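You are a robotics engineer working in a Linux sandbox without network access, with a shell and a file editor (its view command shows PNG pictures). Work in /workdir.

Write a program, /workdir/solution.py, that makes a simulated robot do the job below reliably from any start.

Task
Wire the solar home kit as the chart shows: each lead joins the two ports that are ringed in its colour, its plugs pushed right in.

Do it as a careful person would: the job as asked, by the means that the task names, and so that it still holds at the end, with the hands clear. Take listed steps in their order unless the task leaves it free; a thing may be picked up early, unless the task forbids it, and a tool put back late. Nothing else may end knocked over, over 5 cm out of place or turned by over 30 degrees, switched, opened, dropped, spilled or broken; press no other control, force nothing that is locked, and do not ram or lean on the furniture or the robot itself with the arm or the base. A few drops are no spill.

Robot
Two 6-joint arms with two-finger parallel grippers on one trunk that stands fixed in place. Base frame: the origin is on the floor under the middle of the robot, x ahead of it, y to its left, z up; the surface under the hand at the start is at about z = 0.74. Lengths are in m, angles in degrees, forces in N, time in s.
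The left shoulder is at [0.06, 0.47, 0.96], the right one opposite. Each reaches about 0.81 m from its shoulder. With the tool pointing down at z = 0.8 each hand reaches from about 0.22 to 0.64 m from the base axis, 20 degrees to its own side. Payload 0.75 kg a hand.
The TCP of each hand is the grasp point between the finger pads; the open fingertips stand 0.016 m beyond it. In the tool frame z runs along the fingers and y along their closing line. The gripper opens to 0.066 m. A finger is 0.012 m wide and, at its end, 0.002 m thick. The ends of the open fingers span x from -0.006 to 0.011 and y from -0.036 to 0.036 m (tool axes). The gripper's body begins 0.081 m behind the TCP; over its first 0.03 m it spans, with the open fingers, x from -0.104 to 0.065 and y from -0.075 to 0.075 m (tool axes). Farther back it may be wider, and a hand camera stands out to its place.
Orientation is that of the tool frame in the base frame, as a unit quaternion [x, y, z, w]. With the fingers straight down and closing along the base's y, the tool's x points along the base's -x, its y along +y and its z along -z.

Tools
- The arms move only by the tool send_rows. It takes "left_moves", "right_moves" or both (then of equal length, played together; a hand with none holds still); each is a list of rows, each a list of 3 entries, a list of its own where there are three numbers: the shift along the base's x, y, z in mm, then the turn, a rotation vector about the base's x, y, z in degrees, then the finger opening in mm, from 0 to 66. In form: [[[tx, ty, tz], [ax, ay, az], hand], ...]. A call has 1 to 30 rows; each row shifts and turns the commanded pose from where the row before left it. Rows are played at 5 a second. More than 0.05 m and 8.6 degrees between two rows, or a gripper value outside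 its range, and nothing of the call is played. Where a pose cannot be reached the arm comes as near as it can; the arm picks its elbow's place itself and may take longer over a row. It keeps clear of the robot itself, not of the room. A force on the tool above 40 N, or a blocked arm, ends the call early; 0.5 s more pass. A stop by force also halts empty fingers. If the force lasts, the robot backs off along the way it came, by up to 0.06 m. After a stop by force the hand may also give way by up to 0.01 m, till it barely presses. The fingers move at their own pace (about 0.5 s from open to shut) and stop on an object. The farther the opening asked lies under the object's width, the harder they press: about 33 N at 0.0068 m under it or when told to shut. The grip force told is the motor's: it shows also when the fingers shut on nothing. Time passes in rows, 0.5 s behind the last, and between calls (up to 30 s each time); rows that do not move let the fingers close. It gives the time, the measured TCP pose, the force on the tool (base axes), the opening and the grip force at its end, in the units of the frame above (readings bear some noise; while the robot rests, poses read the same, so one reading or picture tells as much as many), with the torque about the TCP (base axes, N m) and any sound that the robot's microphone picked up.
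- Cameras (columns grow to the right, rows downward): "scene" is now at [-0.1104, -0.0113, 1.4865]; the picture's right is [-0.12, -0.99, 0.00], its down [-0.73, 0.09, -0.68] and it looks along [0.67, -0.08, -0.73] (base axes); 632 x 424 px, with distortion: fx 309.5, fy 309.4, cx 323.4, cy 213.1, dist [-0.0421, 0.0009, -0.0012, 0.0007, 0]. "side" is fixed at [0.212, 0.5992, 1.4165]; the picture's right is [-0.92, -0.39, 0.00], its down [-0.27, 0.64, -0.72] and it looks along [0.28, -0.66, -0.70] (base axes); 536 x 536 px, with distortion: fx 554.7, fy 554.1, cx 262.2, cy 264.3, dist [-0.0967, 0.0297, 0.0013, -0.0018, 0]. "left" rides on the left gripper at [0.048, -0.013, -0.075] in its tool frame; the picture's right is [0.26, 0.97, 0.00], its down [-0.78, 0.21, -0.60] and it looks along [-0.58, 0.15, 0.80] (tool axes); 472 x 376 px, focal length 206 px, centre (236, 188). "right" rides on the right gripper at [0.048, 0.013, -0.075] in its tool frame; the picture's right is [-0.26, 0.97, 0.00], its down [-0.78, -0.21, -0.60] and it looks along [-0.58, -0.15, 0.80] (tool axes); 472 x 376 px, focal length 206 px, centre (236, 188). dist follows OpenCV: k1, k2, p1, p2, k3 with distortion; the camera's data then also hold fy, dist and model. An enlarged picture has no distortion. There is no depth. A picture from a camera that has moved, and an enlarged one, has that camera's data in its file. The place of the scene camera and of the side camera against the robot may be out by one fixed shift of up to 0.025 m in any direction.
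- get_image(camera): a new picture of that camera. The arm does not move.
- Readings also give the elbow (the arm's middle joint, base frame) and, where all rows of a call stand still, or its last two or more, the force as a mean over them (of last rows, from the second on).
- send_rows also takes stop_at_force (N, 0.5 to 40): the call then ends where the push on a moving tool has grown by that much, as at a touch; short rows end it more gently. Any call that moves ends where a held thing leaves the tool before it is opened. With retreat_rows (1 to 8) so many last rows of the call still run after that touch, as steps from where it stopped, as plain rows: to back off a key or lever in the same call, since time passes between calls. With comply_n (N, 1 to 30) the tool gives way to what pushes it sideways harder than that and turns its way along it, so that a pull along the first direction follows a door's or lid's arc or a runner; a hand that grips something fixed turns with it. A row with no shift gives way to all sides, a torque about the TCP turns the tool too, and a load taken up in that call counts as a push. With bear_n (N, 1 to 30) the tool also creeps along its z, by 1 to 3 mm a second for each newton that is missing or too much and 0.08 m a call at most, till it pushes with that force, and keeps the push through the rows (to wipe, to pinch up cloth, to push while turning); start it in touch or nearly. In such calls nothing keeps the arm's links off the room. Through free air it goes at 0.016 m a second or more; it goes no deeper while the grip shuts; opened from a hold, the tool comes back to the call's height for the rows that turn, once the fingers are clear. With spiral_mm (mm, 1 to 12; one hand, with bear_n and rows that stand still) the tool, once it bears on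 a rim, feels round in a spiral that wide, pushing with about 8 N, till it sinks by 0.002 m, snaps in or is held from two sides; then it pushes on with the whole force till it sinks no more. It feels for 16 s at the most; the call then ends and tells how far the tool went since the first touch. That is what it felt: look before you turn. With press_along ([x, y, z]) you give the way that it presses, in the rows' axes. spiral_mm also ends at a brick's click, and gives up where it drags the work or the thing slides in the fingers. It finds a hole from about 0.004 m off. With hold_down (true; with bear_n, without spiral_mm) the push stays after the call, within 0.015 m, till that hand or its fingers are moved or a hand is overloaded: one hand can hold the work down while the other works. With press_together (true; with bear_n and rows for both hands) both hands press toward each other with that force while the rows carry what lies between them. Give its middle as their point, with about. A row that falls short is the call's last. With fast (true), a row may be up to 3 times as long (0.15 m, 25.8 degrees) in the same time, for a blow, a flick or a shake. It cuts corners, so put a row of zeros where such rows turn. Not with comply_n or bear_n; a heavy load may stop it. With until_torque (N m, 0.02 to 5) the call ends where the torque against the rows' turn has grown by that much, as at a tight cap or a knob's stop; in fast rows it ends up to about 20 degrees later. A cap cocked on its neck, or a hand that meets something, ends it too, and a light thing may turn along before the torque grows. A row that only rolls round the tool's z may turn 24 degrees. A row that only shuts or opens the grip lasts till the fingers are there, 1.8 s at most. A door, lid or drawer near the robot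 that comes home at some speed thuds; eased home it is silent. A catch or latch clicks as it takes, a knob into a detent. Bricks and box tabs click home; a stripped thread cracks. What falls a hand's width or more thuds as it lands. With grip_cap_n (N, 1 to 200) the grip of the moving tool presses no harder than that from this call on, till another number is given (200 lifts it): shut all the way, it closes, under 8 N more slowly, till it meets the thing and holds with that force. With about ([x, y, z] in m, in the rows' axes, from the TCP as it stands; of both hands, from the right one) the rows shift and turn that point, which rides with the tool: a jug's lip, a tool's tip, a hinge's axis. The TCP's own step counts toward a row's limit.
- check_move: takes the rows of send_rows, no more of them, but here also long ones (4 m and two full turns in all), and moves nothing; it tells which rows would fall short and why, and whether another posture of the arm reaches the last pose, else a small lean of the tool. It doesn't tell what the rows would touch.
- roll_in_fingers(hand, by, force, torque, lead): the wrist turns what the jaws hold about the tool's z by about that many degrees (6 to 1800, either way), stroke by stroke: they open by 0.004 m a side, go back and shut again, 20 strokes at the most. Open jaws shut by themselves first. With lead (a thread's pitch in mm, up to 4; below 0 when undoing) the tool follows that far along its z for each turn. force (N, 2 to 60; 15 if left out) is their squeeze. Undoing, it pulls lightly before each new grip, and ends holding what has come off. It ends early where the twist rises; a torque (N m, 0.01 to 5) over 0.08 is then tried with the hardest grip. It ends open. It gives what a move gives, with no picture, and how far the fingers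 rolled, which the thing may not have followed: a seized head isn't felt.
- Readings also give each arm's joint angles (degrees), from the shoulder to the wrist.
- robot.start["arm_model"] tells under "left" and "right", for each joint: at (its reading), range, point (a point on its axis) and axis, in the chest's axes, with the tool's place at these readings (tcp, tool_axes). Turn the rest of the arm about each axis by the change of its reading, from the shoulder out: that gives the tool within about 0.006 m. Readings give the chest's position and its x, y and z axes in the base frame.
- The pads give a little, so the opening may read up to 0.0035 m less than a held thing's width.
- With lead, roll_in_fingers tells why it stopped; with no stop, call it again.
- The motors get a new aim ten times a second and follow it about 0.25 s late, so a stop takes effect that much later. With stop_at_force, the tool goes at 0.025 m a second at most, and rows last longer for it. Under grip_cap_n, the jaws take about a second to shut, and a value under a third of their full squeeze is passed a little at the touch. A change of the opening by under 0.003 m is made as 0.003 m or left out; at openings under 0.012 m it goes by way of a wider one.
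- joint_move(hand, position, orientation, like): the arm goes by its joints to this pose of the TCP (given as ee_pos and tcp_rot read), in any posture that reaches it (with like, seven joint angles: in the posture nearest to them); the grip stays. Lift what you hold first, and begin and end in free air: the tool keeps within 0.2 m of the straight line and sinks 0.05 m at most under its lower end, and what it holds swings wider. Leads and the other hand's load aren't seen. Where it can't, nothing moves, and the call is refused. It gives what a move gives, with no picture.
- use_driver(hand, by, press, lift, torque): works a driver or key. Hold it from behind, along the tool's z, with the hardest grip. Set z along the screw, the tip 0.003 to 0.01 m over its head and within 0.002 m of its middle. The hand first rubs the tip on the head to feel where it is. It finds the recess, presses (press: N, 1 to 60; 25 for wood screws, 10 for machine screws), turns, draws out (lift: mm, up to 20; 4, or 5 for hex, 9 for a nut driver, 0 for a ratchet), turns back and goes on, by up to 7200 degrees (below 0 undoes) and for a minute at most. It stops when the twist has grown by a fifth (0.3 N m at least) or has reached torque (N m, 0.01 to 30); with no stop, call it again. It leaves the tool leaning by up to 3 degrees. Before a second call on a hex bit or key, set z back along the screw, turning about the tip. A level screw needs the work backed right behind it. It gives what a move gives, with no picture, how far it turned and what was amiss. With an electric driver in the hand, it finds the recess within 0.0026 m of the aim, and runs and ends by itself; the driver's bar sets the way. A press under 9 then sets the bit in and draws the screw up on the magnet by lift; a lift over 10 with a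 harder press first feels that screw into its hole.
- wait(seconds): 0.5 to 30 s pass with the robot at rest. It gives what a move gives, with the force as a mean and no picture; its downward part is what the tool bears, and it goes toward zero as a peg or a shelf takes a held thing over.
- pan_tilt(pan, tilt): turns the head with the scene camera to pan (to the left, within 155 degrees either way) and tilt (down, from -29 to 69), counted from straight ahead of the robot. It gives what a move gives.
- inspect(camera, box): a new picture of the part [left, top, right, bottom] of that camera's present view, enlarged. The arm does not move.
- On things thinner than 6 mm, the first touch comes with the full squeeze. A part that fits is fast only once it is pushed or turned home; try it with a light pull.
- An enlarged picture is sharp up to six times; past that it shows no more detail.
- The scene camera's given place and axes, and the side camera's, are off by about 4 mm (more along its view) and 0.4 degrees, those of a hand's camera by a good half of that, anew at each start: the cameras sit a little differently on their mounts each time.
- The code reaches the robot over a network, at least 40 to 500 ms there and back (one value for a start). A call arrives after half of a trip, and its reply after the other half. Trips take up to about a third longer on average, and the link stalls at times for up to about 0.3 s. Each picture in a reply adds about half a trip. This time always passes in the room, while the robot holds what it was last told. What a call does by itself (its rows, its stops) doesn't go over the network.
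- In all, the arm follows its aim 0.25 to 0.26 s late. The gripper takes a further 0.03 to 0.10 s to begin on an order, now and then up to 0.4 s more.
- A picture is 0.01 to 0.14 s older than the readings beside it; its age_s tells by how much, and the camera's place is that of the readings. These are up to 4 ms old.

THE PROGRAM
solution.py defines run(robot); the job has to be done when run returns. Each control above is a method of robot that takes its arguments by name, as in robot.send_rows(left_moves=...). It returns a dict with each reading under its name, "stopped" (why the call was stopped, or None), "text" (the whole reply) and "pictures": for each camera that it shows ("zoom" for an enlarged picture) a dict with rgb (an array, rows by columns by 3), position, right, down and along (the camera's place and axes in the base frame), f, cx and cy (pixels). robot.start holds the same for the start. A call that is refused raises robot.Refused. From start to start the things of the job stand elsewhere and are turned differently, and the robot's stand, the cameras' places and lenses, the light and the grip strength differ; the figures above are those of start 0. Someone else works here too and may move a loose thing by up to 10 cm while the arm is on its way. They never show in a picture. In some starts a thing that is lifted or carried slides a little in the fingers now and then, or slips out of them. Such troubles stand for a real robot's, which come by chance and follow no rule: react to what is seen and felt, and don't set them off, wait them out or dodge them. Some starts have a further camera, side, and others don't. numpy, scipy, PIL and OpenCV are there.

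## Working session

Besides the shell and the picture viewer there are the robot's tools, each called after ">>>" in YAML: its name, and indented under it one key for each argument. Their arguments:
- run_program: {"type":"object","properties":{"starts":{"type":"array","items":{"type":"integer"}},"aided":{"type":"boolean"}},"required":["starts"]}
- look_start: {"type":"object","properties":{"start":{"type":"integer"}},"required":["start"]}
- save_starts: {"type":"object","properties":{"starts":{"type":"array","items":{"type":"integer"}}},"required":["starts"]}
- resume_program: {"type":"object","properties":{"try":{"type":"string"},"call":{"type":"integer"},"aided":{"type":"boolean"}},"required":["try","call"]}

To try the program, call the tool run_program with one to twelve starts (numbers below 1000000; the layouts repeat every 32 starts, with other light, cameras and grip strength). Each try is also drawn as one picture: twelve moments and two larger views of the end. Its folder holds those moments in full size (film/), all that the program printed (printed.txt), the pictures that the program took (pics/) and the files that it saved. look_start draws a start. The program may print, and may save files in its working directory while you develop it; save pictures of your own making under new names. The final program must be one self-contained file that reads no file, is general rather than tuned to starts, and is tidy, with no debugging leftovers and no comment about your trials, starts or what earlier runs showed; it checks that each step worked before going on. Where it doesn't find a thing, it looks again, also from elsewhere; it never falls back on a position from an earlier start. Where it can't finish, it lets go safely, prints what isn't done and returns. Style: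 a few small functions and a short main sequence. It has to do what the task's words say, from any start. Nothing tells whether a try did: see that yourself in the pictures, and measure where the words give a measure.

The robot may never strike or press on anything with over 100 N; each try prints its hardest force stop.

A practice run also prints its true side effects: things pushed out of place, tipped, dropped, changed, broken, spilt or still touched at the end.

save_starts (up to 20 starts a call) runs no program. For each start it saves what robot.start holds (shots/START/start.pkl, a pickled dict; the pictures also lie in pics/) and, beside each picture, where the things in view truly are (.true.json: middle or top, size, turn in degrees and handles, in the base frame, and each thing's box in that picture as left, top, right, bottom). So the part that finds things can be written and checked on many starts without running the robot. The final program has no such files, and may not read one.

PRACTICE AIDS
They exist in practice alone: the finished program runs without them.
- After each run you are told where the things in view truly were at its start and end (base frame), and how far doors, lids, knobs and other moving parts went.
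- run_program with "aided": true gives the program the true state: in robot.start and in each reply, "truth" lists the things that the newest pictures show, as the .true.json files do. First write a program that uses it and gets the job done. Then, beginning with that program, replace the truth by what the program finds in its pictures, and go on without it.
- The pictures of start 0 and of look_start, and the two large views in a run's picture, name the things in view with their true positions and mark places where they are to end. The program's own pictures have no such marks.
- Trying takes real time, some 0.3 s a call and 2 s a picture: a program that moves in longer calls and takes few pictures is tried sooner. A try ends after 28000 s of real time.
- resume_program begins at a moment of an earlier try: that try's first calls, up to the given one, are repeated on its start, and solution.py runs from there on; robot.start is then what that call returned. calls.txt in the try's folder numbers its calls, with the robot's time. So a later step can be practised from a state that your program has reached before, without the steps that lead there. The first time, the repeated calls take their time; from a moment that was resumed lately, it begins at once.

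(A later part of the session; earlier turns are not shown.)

View /workdir/v/a.png

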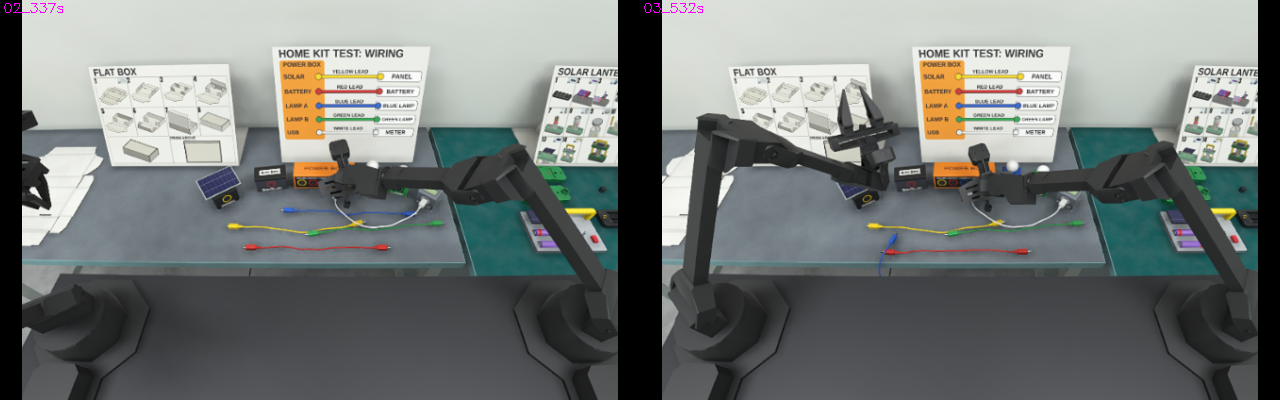

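```bash
cd /workdir && cat > solution.py <<'P'
def run(robot):
    s=robot.start
    print(s['text'][:300] if 'text' in s else '', {k:s[k] for k in s if k.startswith('right_')})
P
```

```text
(no output)
```

>>> resume_program:
  try: "runs/025_start74"
  call: 161

```text
start 74: the program ran to its end; ended at 222 s after 0 calls; force stops 0; side effects: none; picture: runs/026_start74/film.png
truly, at the start (base frame, m): yellow test lead middle [0.368, 0.109, 0.743]; yellow plug middle [0.364, 0.28, 0.746], turned 1.0 degrees; yellow plug middle [0.371, -0.061, 0.746], turned -179.0 degrees; red test lead middle [0.3, 0.037, 0.743]; red plug middle [0.3, 0.207, 0.746], turned 0.0 degrees; red plug middle [0.3, -0.134, 0.746], turned -180.0 degrees; blue test lead middle [0.415, -0.052, 0.743]; blue plug middle [0.421, 0.118, 0.746], turned -2.0 degrees; blue plug middle [0.408, -0.223, 0.746], turned 178.0 degrees; green test lead middle [0.362, -0.126, 0.743]; green plug middle [0.348, 0.044, 0.746], turned 5.0 degrees; green plug middle [0.376, -0.296, 0.746], turned -175.0 degrees; white test lead middle [0.435, 0.053, 0.743]; white plug middle [0.427, 0.224, 0.746], turned 2.0 degrees; white plug middle [0.442, -0.117, 0.746], turned -178.0 degrees; wiring chart middle [0.693, -0.055, 0.904], turned -90.0 degrees
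truly, at the end (base frame, m): yellow test lead middle [0.359, 0.095, 0.744]; yellow plug middle [0.365, 0.265, 0.746], turned -1.0 degrees; yellow plug middle [0.375, -0.074, 0.746], turned -163.0 degrees; red test lead middle [0.3, 0.037, 0.743]; red plug middle [0.3, 0.207, 0.746], turned 0.0 degrees; red plug middle [0.3, -0.134, 0.746], turned -180.0 degrees; blue test lead middle [0.415, -0.052, 0.743]; blue plug middle [0.421, 0.118, 0.746], turned -2.0 degrees; blue plug middle [0.408, -0.223, 0.746], turned 178.0 degrees; green test lead middle [0.362, -0.122, 0.743]; green plug middle [0.343, 0.046, 0.746], turned 9.0 degrees; green plug middle [0.376, -0.292, 0.746], turned -175.0 degrees; white test lead middle [0.379, -0.123, 0.757]; white plug middle [0.476, -0.04, 0.746], turned -98.0 degrees; white plug middle [0.425, -0.257, 0.772], turned -128.0 degrees; lantern cell middle [0.301, -0.581, 0.756], turned -90.0 degrees
time_s: 221.7
left_ee_pos: [0.2213, 0.526, 1.0316]
left_tcp_rot: [-0.022, 0.999, -0.019, 0.03]
left_contact_force: [-0.6, 0.4, 1.1]
left_moment: [-0.01, 0.0, -0.03]
left_opening: 0.0439
left_grasp_force: 0.0
left_joint angles: [-23.0, -38.0, 0.0, 128.5, 3.3, 87.2, -20.5]
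left_elbow: [-0.0669, 0.4159 {'right_ee_pos': [0.1359, -0.4681, 0.9946], 'right_tcp_rot': [0.02, 0.999, 0.04, -0.02], 'right_contact_force': [-0.4, 0.8, -0.5], 'right_moment': [-0.12, -0.12, 0.01], 'right_opening': 0.0252, 'right_grasp_force': 0.2, 'right_joint angles': [-9.7, -55.8, 0.0, 142.8, 4.2, 96.0, -7.1], 'right_elbow': [-0.152, -0.434, 1.1779]}
```

>>> resume_program:
  try: "runs/025_start74"
  call: 169

```text
start 74: the program ran to its end; ended at 233 s after 0 calls; force stops 1, the hardest at 46 N; side effects: hk white lead a is still touched; picture: runs/027_start74/film.png
truly, at the start (base frame, m): yellow test lead middle [0.368, 0.109, 0.743]; yellow plug middle [0.364, 0.28, 0.746], turned 1.0 degrees; yellow plug middle [0.371, -0.061, 0.746], turned -179.0 degrees; red test lead middle [0.3, 0.037, 0.743]; red plug middle [0.3, 0.207, 0.746], turned 0.0 degrees; red plug middle [0.3, -0.134, 0.746], turned -180.0 degrees; blue test lead middle [0.415, -0.052, 0.743]; blue plug middle [0.421, 0.118, 0.746], turned -2.0 degrees; blue plug middle [0.408, -0.223, 0.746], turned 178.0 degrees; green test lead middle [0.362, -0.126, 0.743]; green plug middle [0.348, 0.044, 0.746], turned 5.0 degrees; green plug middle [0.376, -0.296, 0.746], turned -175.0 degrees; white test lead middle [0.435, 0.053, 0.743]; white plug middle [0.427, 0.224, 0.746], turned 2.0 degrees; white plug middle [0.442, -0.117, 0.746], turned -178.0 degrees; wiring chart middle [0.693, -0.055, 0.904], turned -90.0 degrees
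truly, at the end (base frame, m): yellow test lead middle [0.359, 0.095, 0.744]; yellow plug middle [0.365, 0.265, 0.746], turned -1.0 degrees; yellow plug middle [0.375, -0.074, 0.746], turned -162.0 degrees; red test lead middle [0.3, 0.037, 0.743]; red plug middle [0.3, 0.207, 0.746], turned 0.0 degrees; red plug middle [0.3, -0.134, 0.746], turned -180.0 degrees; blue test lead middle [0.415, -0.052, 0.743]; blue plug middle [0.421, 0.118, 0.746], turned -2.0 degrees; blue plug middle [0.408, -0.223, 0.746], turned 178.0 degrees; green test lead middle [0.362, -0.122, 0.743]; green plug middle [0.343, 0.046, 0.746], turned 9.0 degrees; green plug middle [0.376, -0.292, 0.746], turned -175.0 degrees; white test lead middle [0.384, -0.117, 0.757]; white plug middle [0.478, -0.023, 0.746], turned -96.0 degrees; white plug middle [0.425, -0.257, 0.772], turned -128.0 degrees; wiring chart middle [0.693, -0.055, 0.904], turned -90.0 degrees
time_s: 232.9
left_ee_pos: [0.2213, 0.5261, 1.0316]
left_tcp_rot: [-0.022, 0.999, -0.019, 0.03]
left_contact_force: [-0.5, 0.3, 1.1]
left_moment: [-0.01, -0.01, -0.02]
left_opening: 0.0439
left_grasp_force: 0.0
left_joint angles: [-23.0, -38.0, 0.0, 128.5, 3.3, 87.2, -20.6]
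left_elbow: [-0.0669, 0.4 {'right_ee_pos': [0.4768, -0.056, 0.7614], 'right_tcp_rot': [-0.041, 0.97, -0.052, 0.236], 'right_contact_force': [2.0, 4.6, -1.3], 'right_moment': [-0.16, 0.02, 0.0], 'right_opening': 0.0306, 'right_grasp_force': 0.2, 'right_joint angles': [53.0, 54.4, 0.0, 65.3, -32.1, 51.6, 66.5], 'right_elbow': [0.228, -0.248, 1.0859]}
```

```bash
cd /workdir && cat > solution.py <<'P'
def run(robot):
    s=robot.start
    print([l for l in s['text'].split('\n') if not l.startswith(('left_','chest','head'))])
P
```

```text
(no output)
```

>>> resume_program:
  try: "runs/025_start74"
  call: 160

```text
start 74: the program ran to its end; ended at 217 s after 0 calls; force stops 0; side effects: none; picture: runs/028_start74/film.png
truly, at the start (base frame, m): yellow test lead middle [0.368, 0.109, 0.743]; yellow plug middle [0.364, 0.28, 0.746], turned 1.0 degrees; yellow plug middle [0.371, -0.061, 0.746], turned -179.0 degrees; red test lead middle [0.3, 0.037, 0.743]; red plug middle [0.3, 0.207, 0.746], turned 0.0 degrees; red plug middle [0.3, -0.134, 0.746], turned -180.0 degrees; blue test lead middle [0.415, -0.052, 0.743]; blue plug middle [0.421, 0.118, 0.746], turned -2.0 degrees; blue plug middle [0.408, -0.223, 0.746], turned 178.0 degrees; green test lead middle [0.362, -0.126, 0.743]; green plug middle [0.348, 0.044, 0.746], turned 5.0 degrees; green plug middle [0.376, -0.296, 0.746], turned -175.0 degrees; white test lead middle [0.435, 0.053, 0.743]; white plug middle [0.427, 0.224, 0.746], turned 2.0 degrees; white plug middle [0.442, -0.117, 0.746], turned -178.0 degrees; wiring chart middle [0.693, -0.055, 0.904], turned -90.0 degrees
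truly, at the end (base frame, m): yellow test lead middle [0.359, 0.095, 0.744]; yellow plug middle [0.365, 0.265, 0.746], turned -1.0 degrees; yellow plug middle [0.375, -0.074, 0.746], turned -163.0 degrees; red test lead middle [0.3, 0.037, 0.743]; red plug middle [0.3, 0.207, 0.746], turned 0.0 degrees; red plug middle [0.3, -0.134, 0.746], turned -180.0 degrees; blue test lead middle [0.415, -0.052, 0.743]; blue plug middle [0.421, 0.118, 0.746], turned -2.0 degrees; blue plug middle [0.408, -0.223, 0.746], turned 178.0 degrees; green test lead middle [0.362, -0.122, 0.743]; green plug middle [0.343, 0.046, 0.746], turned 9.0 degrees; green plug middle [0.376, -0.292, 0.746], turned -175.0 degrees; white test lead middle [0.379, -0.123, 0.757]; white plug middle [0.476, -0.04, 0.746], turned -98.0 degrees; white plug middle [0.425, -0.257, 0.772], turned -128.0 degrees; wiring chart middle [0.693, -0.055, 0.904], turned -90.0 degrees
['time_s: 216.5', 'right_ee_pos: [0.3393, 0.0586, 0.8923]', 'right_tcp_rot: [-0.095, 0.962, 0.043, 0.252]', 'right_contact_force: [0.0, 2.0, -3.7]', 'right_moment: [0.07, -0.08, 0.1]', 'right_opening: 0.0252', 'right_grasp_force: 0.2', 'right_joint angles: [69.9, 42.0, 0.0, 62.8, -27.6, 60.0, 69.4]', 'right_elbow: [0.144, -0.24, 1.1429]', "right joints allow a turn about the tool's z of: [100.0, -240.0]"]
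```

>>> resume_program:
  try: "runs/025_start74"
  call: 156

```text
start 74: the program ran to its end; ended at 211 s after 0 calls; force stops 0; side effects: hk white lead a is still touched; picture: runs/029_start74/film.png
truly, at the start (base frame, m): yellow test lead middle [0.368, 0.109, 0.743]; yellow plug middle [0.364, 0.28, 0.746], turned 1.0 degrees; yellow plug middle [0.371, -0.061, 0.746], turned -179.0 degrees; red test lead middle [0.3, 0.037, 0.743]; red plug middle [0.3, 0.207, 0.746], turned 0.0 degrees; red plug middle [0.3, -0.134, 0.746], turned -180.0 degrees; blue test lead middle [0.415, -0.052, 0.743]; blue plug middle [0.421, 0.118, 0.746], turned -2.0 degrees; blue plug middle [0.408, -0.223, 0.746], turned 178.0 degrees; green test lead middle [0.362, -0.126, 0.743]; green plug middle [0.348, 0.044, 0.746], turned 5.0 degrees; green plug middle [0.376, -0.296, 0.746], turned -175.0 degrees; white test lead middle [0.435, 0.053, 0.743]; white plug middle [0.427, 0.224, 0.746], turned 2.0 degrees; white plug middle [0.442, -0.117, 0.746], turned -178.0 degrees; wiring chart middle [0.693, -0.055, 0.904], turned -90.0 degrees
truly, at the end (base frame, m): yellow test lead middle [0.359, 0.095, 0.744]; yellow plug middle [0.365, 0.265, 0.746], turned -1.0 degrees; yellow plug middle [0.375, -0.074, 0.746], turned -163.0 degrees; red test lead middle [0.3, 0.037, 0.743]; red plug middle [0.3, 0.207, 0.746], turned 0.0 degrees; red plug middle [0.3, -0.134, 0.746], turned -180.0 degrees; blue test lead middle [0.415, -0.052, 0.743]; blue plug middle [0.421, 0.118, 0.746], turned -2.0 degrees; blue plug middle [0.408, -0.223, 0.746], turned 178.0 degrees; green test lead middle [0.362, -0.122, 0.743]; green plug middle [0.343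, 0.046, 0.746], turned 9.0 degrees; green plug middle [0.376, -0.292, 0.746], turned -175.0 degrees; white test lead middle [0.384, -0.127, 0.759]; white plug middle [0.487, -0.047, 0.772], turned -93.0 degrees; white plug middle [0.425, -0.257, 0.772], turned -128.0 degrees; wiring chart middle [0.693, -0.055, 0.904], turned -90.0 degrees
['time_s: 210.5', 'right_ee_pos: [0.4858, -0.0522, 0.7822]', 'right_tcp_rot: [0.019, 0.964, -0.005, 0.266]', 'right_contact_force: [-2.5, -21.8, 6.7]', 'right_moment: [-0.18, -0.22, -0.2]', 'right_opening: 0.015', 'right_grasp_force: 20.4', 'right_joint angles: [52.5, 51.1, 0.0, 68.5, -34.8, 47.0, 75.8]', 'right_elbow: [0.225, -0.255, 1.1019]', "right joints allow a turn about the tool's z of: [100.0, -250.0]"]
```

```bash
cd /workdir && ls && cat build.sh final.sh && wc -l *.py | tail -50
```

```text
__pycache__
arm.py
arm_v1.py
build.sh
cal1.py
cal2.py
core.py
core_v1.py
core_v2.py
crop.py
dbg.py
dev.py
devlib.py
dims.py
exp.py
expbase.py
fallback_v2.py
final.sh
heldset.py
id2.pkl
job.py
job_norun.py
job_v1.py
kin.py
layouts.pkl
mont.py
mosaics.pkl
pics
runs
sc.py
shots
solution.py
st.py
start0
summ.py
t0.py
t1.py
t10.py
t11.py
t12.py
t13.py
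t14.py
t15.py
t16.py
t17.py
t18.py
t19.py
t2.py
t20.py
t21.py
t22.py
t23.py
t24.py
t25.py
t26.py
t27.py
t28.py
t3.py
t4.py
t5.py
t6.py
t7.py
t8.py
t9.py
v
v1_dev.py
v2
vis.py
#!/bin/bash
cd /workdir
( cat core.py; echo; echo "import sys; sys.path.insert(0,'/workdir')"; echo "from dev import *"; for f in "$@"; do grep -v '^from \(core\|arm\|job\) import' $f; echo; done ) > solution.py
python3 -m py_compile solution.py
#!/bin/bash
cd /workdir
python3 - <<'P'
import re
parts=[]
for f in ('core.py','arm.py','job.py'):
    lines=[l for l in open(f).read().split('\n') if not re.match(r'\s*(log\(|note\(|self\.last =|from (core|arm|job) import)',l)]
    parts.append('\n'.join(lines).strip('\n'))
open('solution.py','w').write('\n\n\n'.join(parts)+'\n')
P
python3 -m py_compile solution.py && wc -l solution.py && grep -n "log(\|note(\|fmt(" solution.py
     7 crop.py
     9 dbg.py
    17 dev.py
    32 devlib.py
    40 dims.py
    15 exp.py
    10 expbase.py
  1071 fallback_v2.py
    15 heldset.py
   561 job.py
   285 job_norun.py
   311 job_v1.py
    36 kin.py
    15 mont.py
    11 sc.py
     3 solution.py
    21 st.py
    25 summ.py
    20 t0.py
    14 t1.py
    23 t10.py
     9 t11.py
    16 t12.py
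    40 t13.py
    20 t14.py
    19 t15.py
    20 t16.py
    21 t17.py
    16 t18.py
    21 t19.py
    20 t2.py
    13 t20.py
    16 t21.py
    21 t22.py
    17 t23.py
    16 t24.py
    22 t25.py
    23 t26.py
    11 t27.py
    20 t28.py
    16 t3.py
    15 t4.py
    21 t5.py
    14 t6.py
    18 t7.py
    21 t8.py
    21 t9.py
   811 v1_dev.py
    67 vis.py
  5407 total
```

```bash
cd /workdir && cat arm.py
```

```text
from core import *


# ---------------------------------------------------------------- arms

JOINTS = [0, 1, 3, 4, 5, 6]
LOWEST = np.array([-168, -98, 22, -168, 14, -168])
HIGHEST = np.array([168, 66, 170, 168, 118, 168])
PLAY = np.array([0.11, 0.85, 0.3, 0.12, 0.12, 0.1])
STIFFNESS = np.array([70, 260, 350, 58, 122, 16])
BENT = np.array([50, 30, 70, 0, 80, 0])
TIP = frame((1 * MM, 0, 16 * MM))
CUBE = np.array(list(product(range(-12, 13), repeat=3)))


class Trouble(Exception):
    """A step has not worked."""


def pointing(tilt):
    """The fingers' orientation when they point down and, by tilt, along x."""
    return frame(pitch=180 - tilt)


class Hand:
    """One arm. Its poses are those of the point between the fingertips, in the scene camera's world."""

    def __init__(self, robot, side):
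        model, chest = robot.start["arm_model"][side], np.array(robot.start["chest position"])
        self.robot, self.side, self.reply = robot, side, robot.start
        self.outward = 1 if side == "left" else -1
        self.zero = np.array(model["at"])[JOINTS]
        self.pivots, self.axes = np.array(model["point"])[JOINTS] + chest, unit(np.array(model["axis"])[JOINTS])
        self.home = frame(model["tcp"] + chest)
        self.home[:3, :3] = Rotation.from_matrix(np.transpose(model["tool_axes"])).as_matrix()
        self.errors, self.lag, self.drift = np.zeros(9), np.zeros(6), np.zeros(6)
        self.aim, self.opening = self.joints, 66
        self.lens = robot.start["pictures"][side]
        self.mount = inv(self.tip(self.joints)) @ camera_pose(self.lens)

    def read(self, name):
        return self.reply[f"{self.side}_{name}"]

    @property
    def joints(self):
        return np.array(self.read("joint angles"))[JOINTS]

    @property
    def pose(self):
        return self.tip(self.joints)

    def chain(self, joints):
        """The tool's pose by the arm's model, with the pivots and axes of the joints."""
        pose, pivots, axes = np.eye(4), [], []
        for pivot, axis, angle in zip(self.pivots, self.axes, np.radians(joints - self.zero)):
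            pivots.append(apply(pose, pivot))
            axes.append(pose[:3, :3] @ axis)
            turn = screw(np.r_[0, 0, 0, axis * angle])
            turn[:3, 3] = pivot - apply(turn, pivot)
            pose = pose @ turn
        return pose @ self.home, np.array(pivots), np.array(axes)

    def tip(self, joints):
        pose = self.chain(joints + self.errors[:6])[0] @ TIP
        pose[:3, 3] += self.errors[6:] * MM
        return pose

    def solve(self, goal, joints=BENT):
        """The joint angles that reach the goal within their limits, or None."""
        tool = frame(-self.errors[6:] * MM) @ goal @ inv(TIP)
        joints = joints + self.errors[:6]
        for _ in range(40):
            pose, pivots, axes = self.chain(joints)
            miss = gap(pose, tool)
            if abs(miss).max() < 1e-5:
                joints = joints - self.errors[:6]
                if joints[4] < 0:
                    joints = joints * [1, 1, 1, 1, -1, 1] + [0, 0, 0, 180, -2 * self.errors[4], 180]
                joints = (joints + 180) % 360 - 180
                return joints if ((LOWEST < joints) & (joints < HIGHEST)).all() else None
            slopes = np.c_[np.cross(axes, pose[:3, 3] - pivots), axes]
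            step = np.degrees(np.linalg.solve(slopes @ slopes.T + 1e-6 * np.eye(6), slopes @ miss))
            joints = joints + step * min(1, 30 / abs(step).max())
        return None

    def reaches(self, goal):
        return self.solve(goal) is not None

    def nearest(self, goal):
        """The joint angles that reach the goal or, at the joints' limits, miss it by 5 mm or 15 degrees at most."""
        if self.reaches(goal):
            return self.solve(goal)
        allowed = np.repeat([5 * MM, np.radians(15)], 3)
        fit = least_squares(lambda joints: gap(self.tip(joints), goal) / allowed,
                            np.clip(self.joints, LOWEST + 1, HIGHEST - 1), bounds=(LOWEST, HIGHEST))
        log("NB nearest", fmt(fit.fun * allowed))
        if norm(fit.fun) > 1:
            raise Trouble(f"the {self.side} hand does not reach its goal")
        return fit.x

    def route(self, goal, stride):
        """Joint angles along a straight line to the goal, the turn being shared out evenly over the joints."""
        start, end = self.joints, self.nearest(goal)
        line = self.pose[:3, 3], goal[:3, 3]
        count = int(max(norm(line[1] - line[0]) / stride, norm(end - start) / 8)) + 1
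        for share in np.arange(1, count + 1) / count:
            even = start + share * (end - start)
            pose = self.tip(even)
            pose[:3, 3] = line[0] + share * (line[1] - line[0])
            straight = self.solve(pose, even)
            yield straight if straight is not None and abs(straight - even).max() < 40 else even

    def send(self, aims, **options):
        rows = []
        for aim in aims:
            step = gap(self.chain(self.aim)[0], self.chain(aim)[0])
            parts = int(max(norm(step[:3]) / 0.045, np.degrees(norm(step[3:])) / 8)) + 1
            rows += [[list(step[:3] / MM / parts), list(np.degrees(step[3:]) / parts), self.opening]] * parts
            self.aim = aim
        for first in range(0, len(rows), 30):
            self.reply = self.robot.send_rows(**{f"{self.side}_moves": rows[first:first + 30]}, **options)
            if self.reply["stopped"]:
                log("STOP", self.reply["stopped"])
                self.aim = self.joints
                return False
        return True

    def move(self, goal, stride=0.03):
        """Goes to the goal, leading each joint by its lag and by its friction in the way that it turns."""
        aims, before = [], self.joints
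        for joints in self.route(goal, stride):
            self.drift = np.where(abs(joints - before) > 0.04, np.sign(joints - before), self.drift)
            aims.append(joints + self.lag + self.drift * PLAY)
            before = joints
        if not self.send(aims + aims[-1:]):
            raise Trouble(self.reply["stopped"])
        self.lag = self.aim - self.joints - self.drift * PLAY

    def slopes(self, point):
        """The shift and turn at that point for one degree of each joint."""
        _, pivots, axes = self.chain(self.joints + self.errors[:6])
        return np.radians(np.c_[np.cross(axes, point - self.errors[6:] * MM - pivots), axes])

    def nudge(self, point, shift):
        """Shifts that point a little, allowing for friction. The aim keeps its turn: small turns come out coarse."""
        before, slopes, best = self.joints, self.slopes(point), shift
        for size in (1.5 * MM, 0.15 * MM):
            orders = best + size * CUBE
            pulls = self.aim + orders @ inv(slopes)[:3] - self.lag - before
            turns = pulls - np.clip(pulls, -PLAY, PLAY)
            k = np.argmin(norm(turns @ slopes[:, :3] - shift, axis=1) + 0.04 * norm(orders - shift, axis=1))
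            best = orders[k]
        if not self.send([self.aim + best @ inv(slopes)[:3]] * 2):
            raise Trouble(self.reply["stopped"])
        self.drift = np.sign(np.where(abs(self.joints - before) > 0.15, self.joints - before, turns[k]))
        self.lag = np.where(self.drift, self.aim - self.joints - self.drift * PLAY, self.lag)
        log("    nudge want", shift * 1e3, "cmd", best * 1e3, "miss", ((self.joints - before) @ slopes[:, :3] - shift) * 1e3, "dq", np.round(turns[k], 1), self.joints - before)

    def bend(self, point, force):
        """How far the soft joints must be led for the hand to push with that force at that point."""
        return np.degrees(np.degrees(self.slopes(point)[:, :3]) @ force / STIFFNESS)

    def relax(self):
        """Stops pressing on whatever the hand touches."""
        self.drift = np.zeros(6)
        self.send([self.joints + self.lag] * 2)

    def grip(self, opening):
        self.opening = opening
        self.send([self.aim] * 3)

    def look(self, point, radius):
        """An enlarged view of all that lies within radius of the point."""
        camera = self.pose @ self.mount
        return View(enlarge(self.robot, self.side, self.lens, apply(inv(camera), point), radius), camera)


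def park(hand):
    hand.move(frame((0.22, 0.52 * hand.outward, 1.0)) @ pointing(0), 0.04)


def enlarge(robot, camera, lens, point, radius):
    """An enlarged picture round a point that is given in the camera's own axes."""
    size = np.array(lens["rgb"].shape[1::-1])
    half = size / 2 * np.clip(2 * radius * lens["f"] / point[2] / size[1], 1 / 6, 1)
    middle = np.clip(point[:2] / point[2] * lens["f"] + [lens["cx"], lens["cy"]], half, size - half)
    box = [round(edge) for edge in np.r_[middle - half, middle + half]]
    return robot.inspect(camera=camera, box=box)["pictures"]["zoom"]


def find_fingers(hand):
    """Measures where the camera sits against the fingertips."""
    tip, outline = hand.pose, finger_outline(hand.read("opening"))
    view = hand.look(tip[:3, 3], 0.032)
    found = view.search(outline, [tip], view.across(tip, 9 * MM, 0.7 * MM), MM)[0]
    found, seen = view.fit(outline, found, (3, 3, 3, 0.3, 0.3, 0.3), prior=tip)
    note(view, "fingers", seen=seen, at=unscrew(inv(tip) @ found))
    return seen, inv(found) @ view.pose


def sight_box(hand, box):
    """The pose of the hand's camera, as the power box's rings tell it, or None."""
    view, outline = hand.look(box[:3, 3], 0.11), ring_outline(BOX_PLACES)
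    found = view.search(ring_outline({"blue": 0}), [box], view.across(box, 0.06, 2 * MM))[0]
    ray = unit(found[:3, 3] - view.pose[:3, 3])
    rolled = [found @ screw(np.r_[0, 0, 0, ray @ found[:3, :3] * roll]) for roll in np.radians(np.arange(-9, 10, 1.5))]
    found = view.search(outline, rolled, np.arange(-0.04, 0.04, 4 * MM)[:, None] * ray)[0]
    found, seen = view.fit(outline, found, (30, 30, 30, 10, 10, 10), (3, 3, 2, 2, 1.5, 1, 0.7))
    note(view, "box", seen=seen, at=gap(box, found))
    return box @ inv(found) @ view.pose if seen > 0.55 else None


def calibrate(hand, box):
    """Finds the camera's mount and the errors of the joints' readings from views of the power box."""
    sightings, mounts = [], []

    def misses(errors):
        hand.errors = errors
        gaps = np.array([gap(hand.tip(joints), camera @ inv(hand.mount)) for joints, camera in sightings])
        return np.r_[np.ravel(gaps * np.repeat([1 / MM, 170], 3)), errors * np.repeat([0.5, 0.1, 0.5], [6, 2, 1])]

    hand.opening = 44
    for yaw, tilt, lean in ((15, 35, 10), (40, 40, 0), (-30, 45, 10), (10, 20, 20), (-10, 55, 15), (0, 30, -15),
                            (50, 20, 15), (25, 50, 25), (60, 45, -10)):
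        goal = box @ frame((-0.02, 0, 0), -yaw * hand.outward, 0, lean * hand.outward) @ pointing(tilt) @ frame((0, 0, -0.12))
        if len(sightings) < 5 and hand.reaches(goal):
            hand.move(goal)
            mounts += [find_fingers(hand)]
            hand.mount = max(mounts, key=lambda mount: mount[0])[1]
            camera = sight_box(hand, box)
            if camera is not None:
                sightings.append((hand.joints, camera))
                hand.errors = least_squares(misses, hand.errors, loss="soft_l1", f_scale=2).x
    log("errors", hand.errors, abs(misses(hand.errors)[:-9]).max())
    park(hand)
    if len(sightings) < 3:
        raise Trouble(f"the {hand.side} hand's camera does not see the power box")
```

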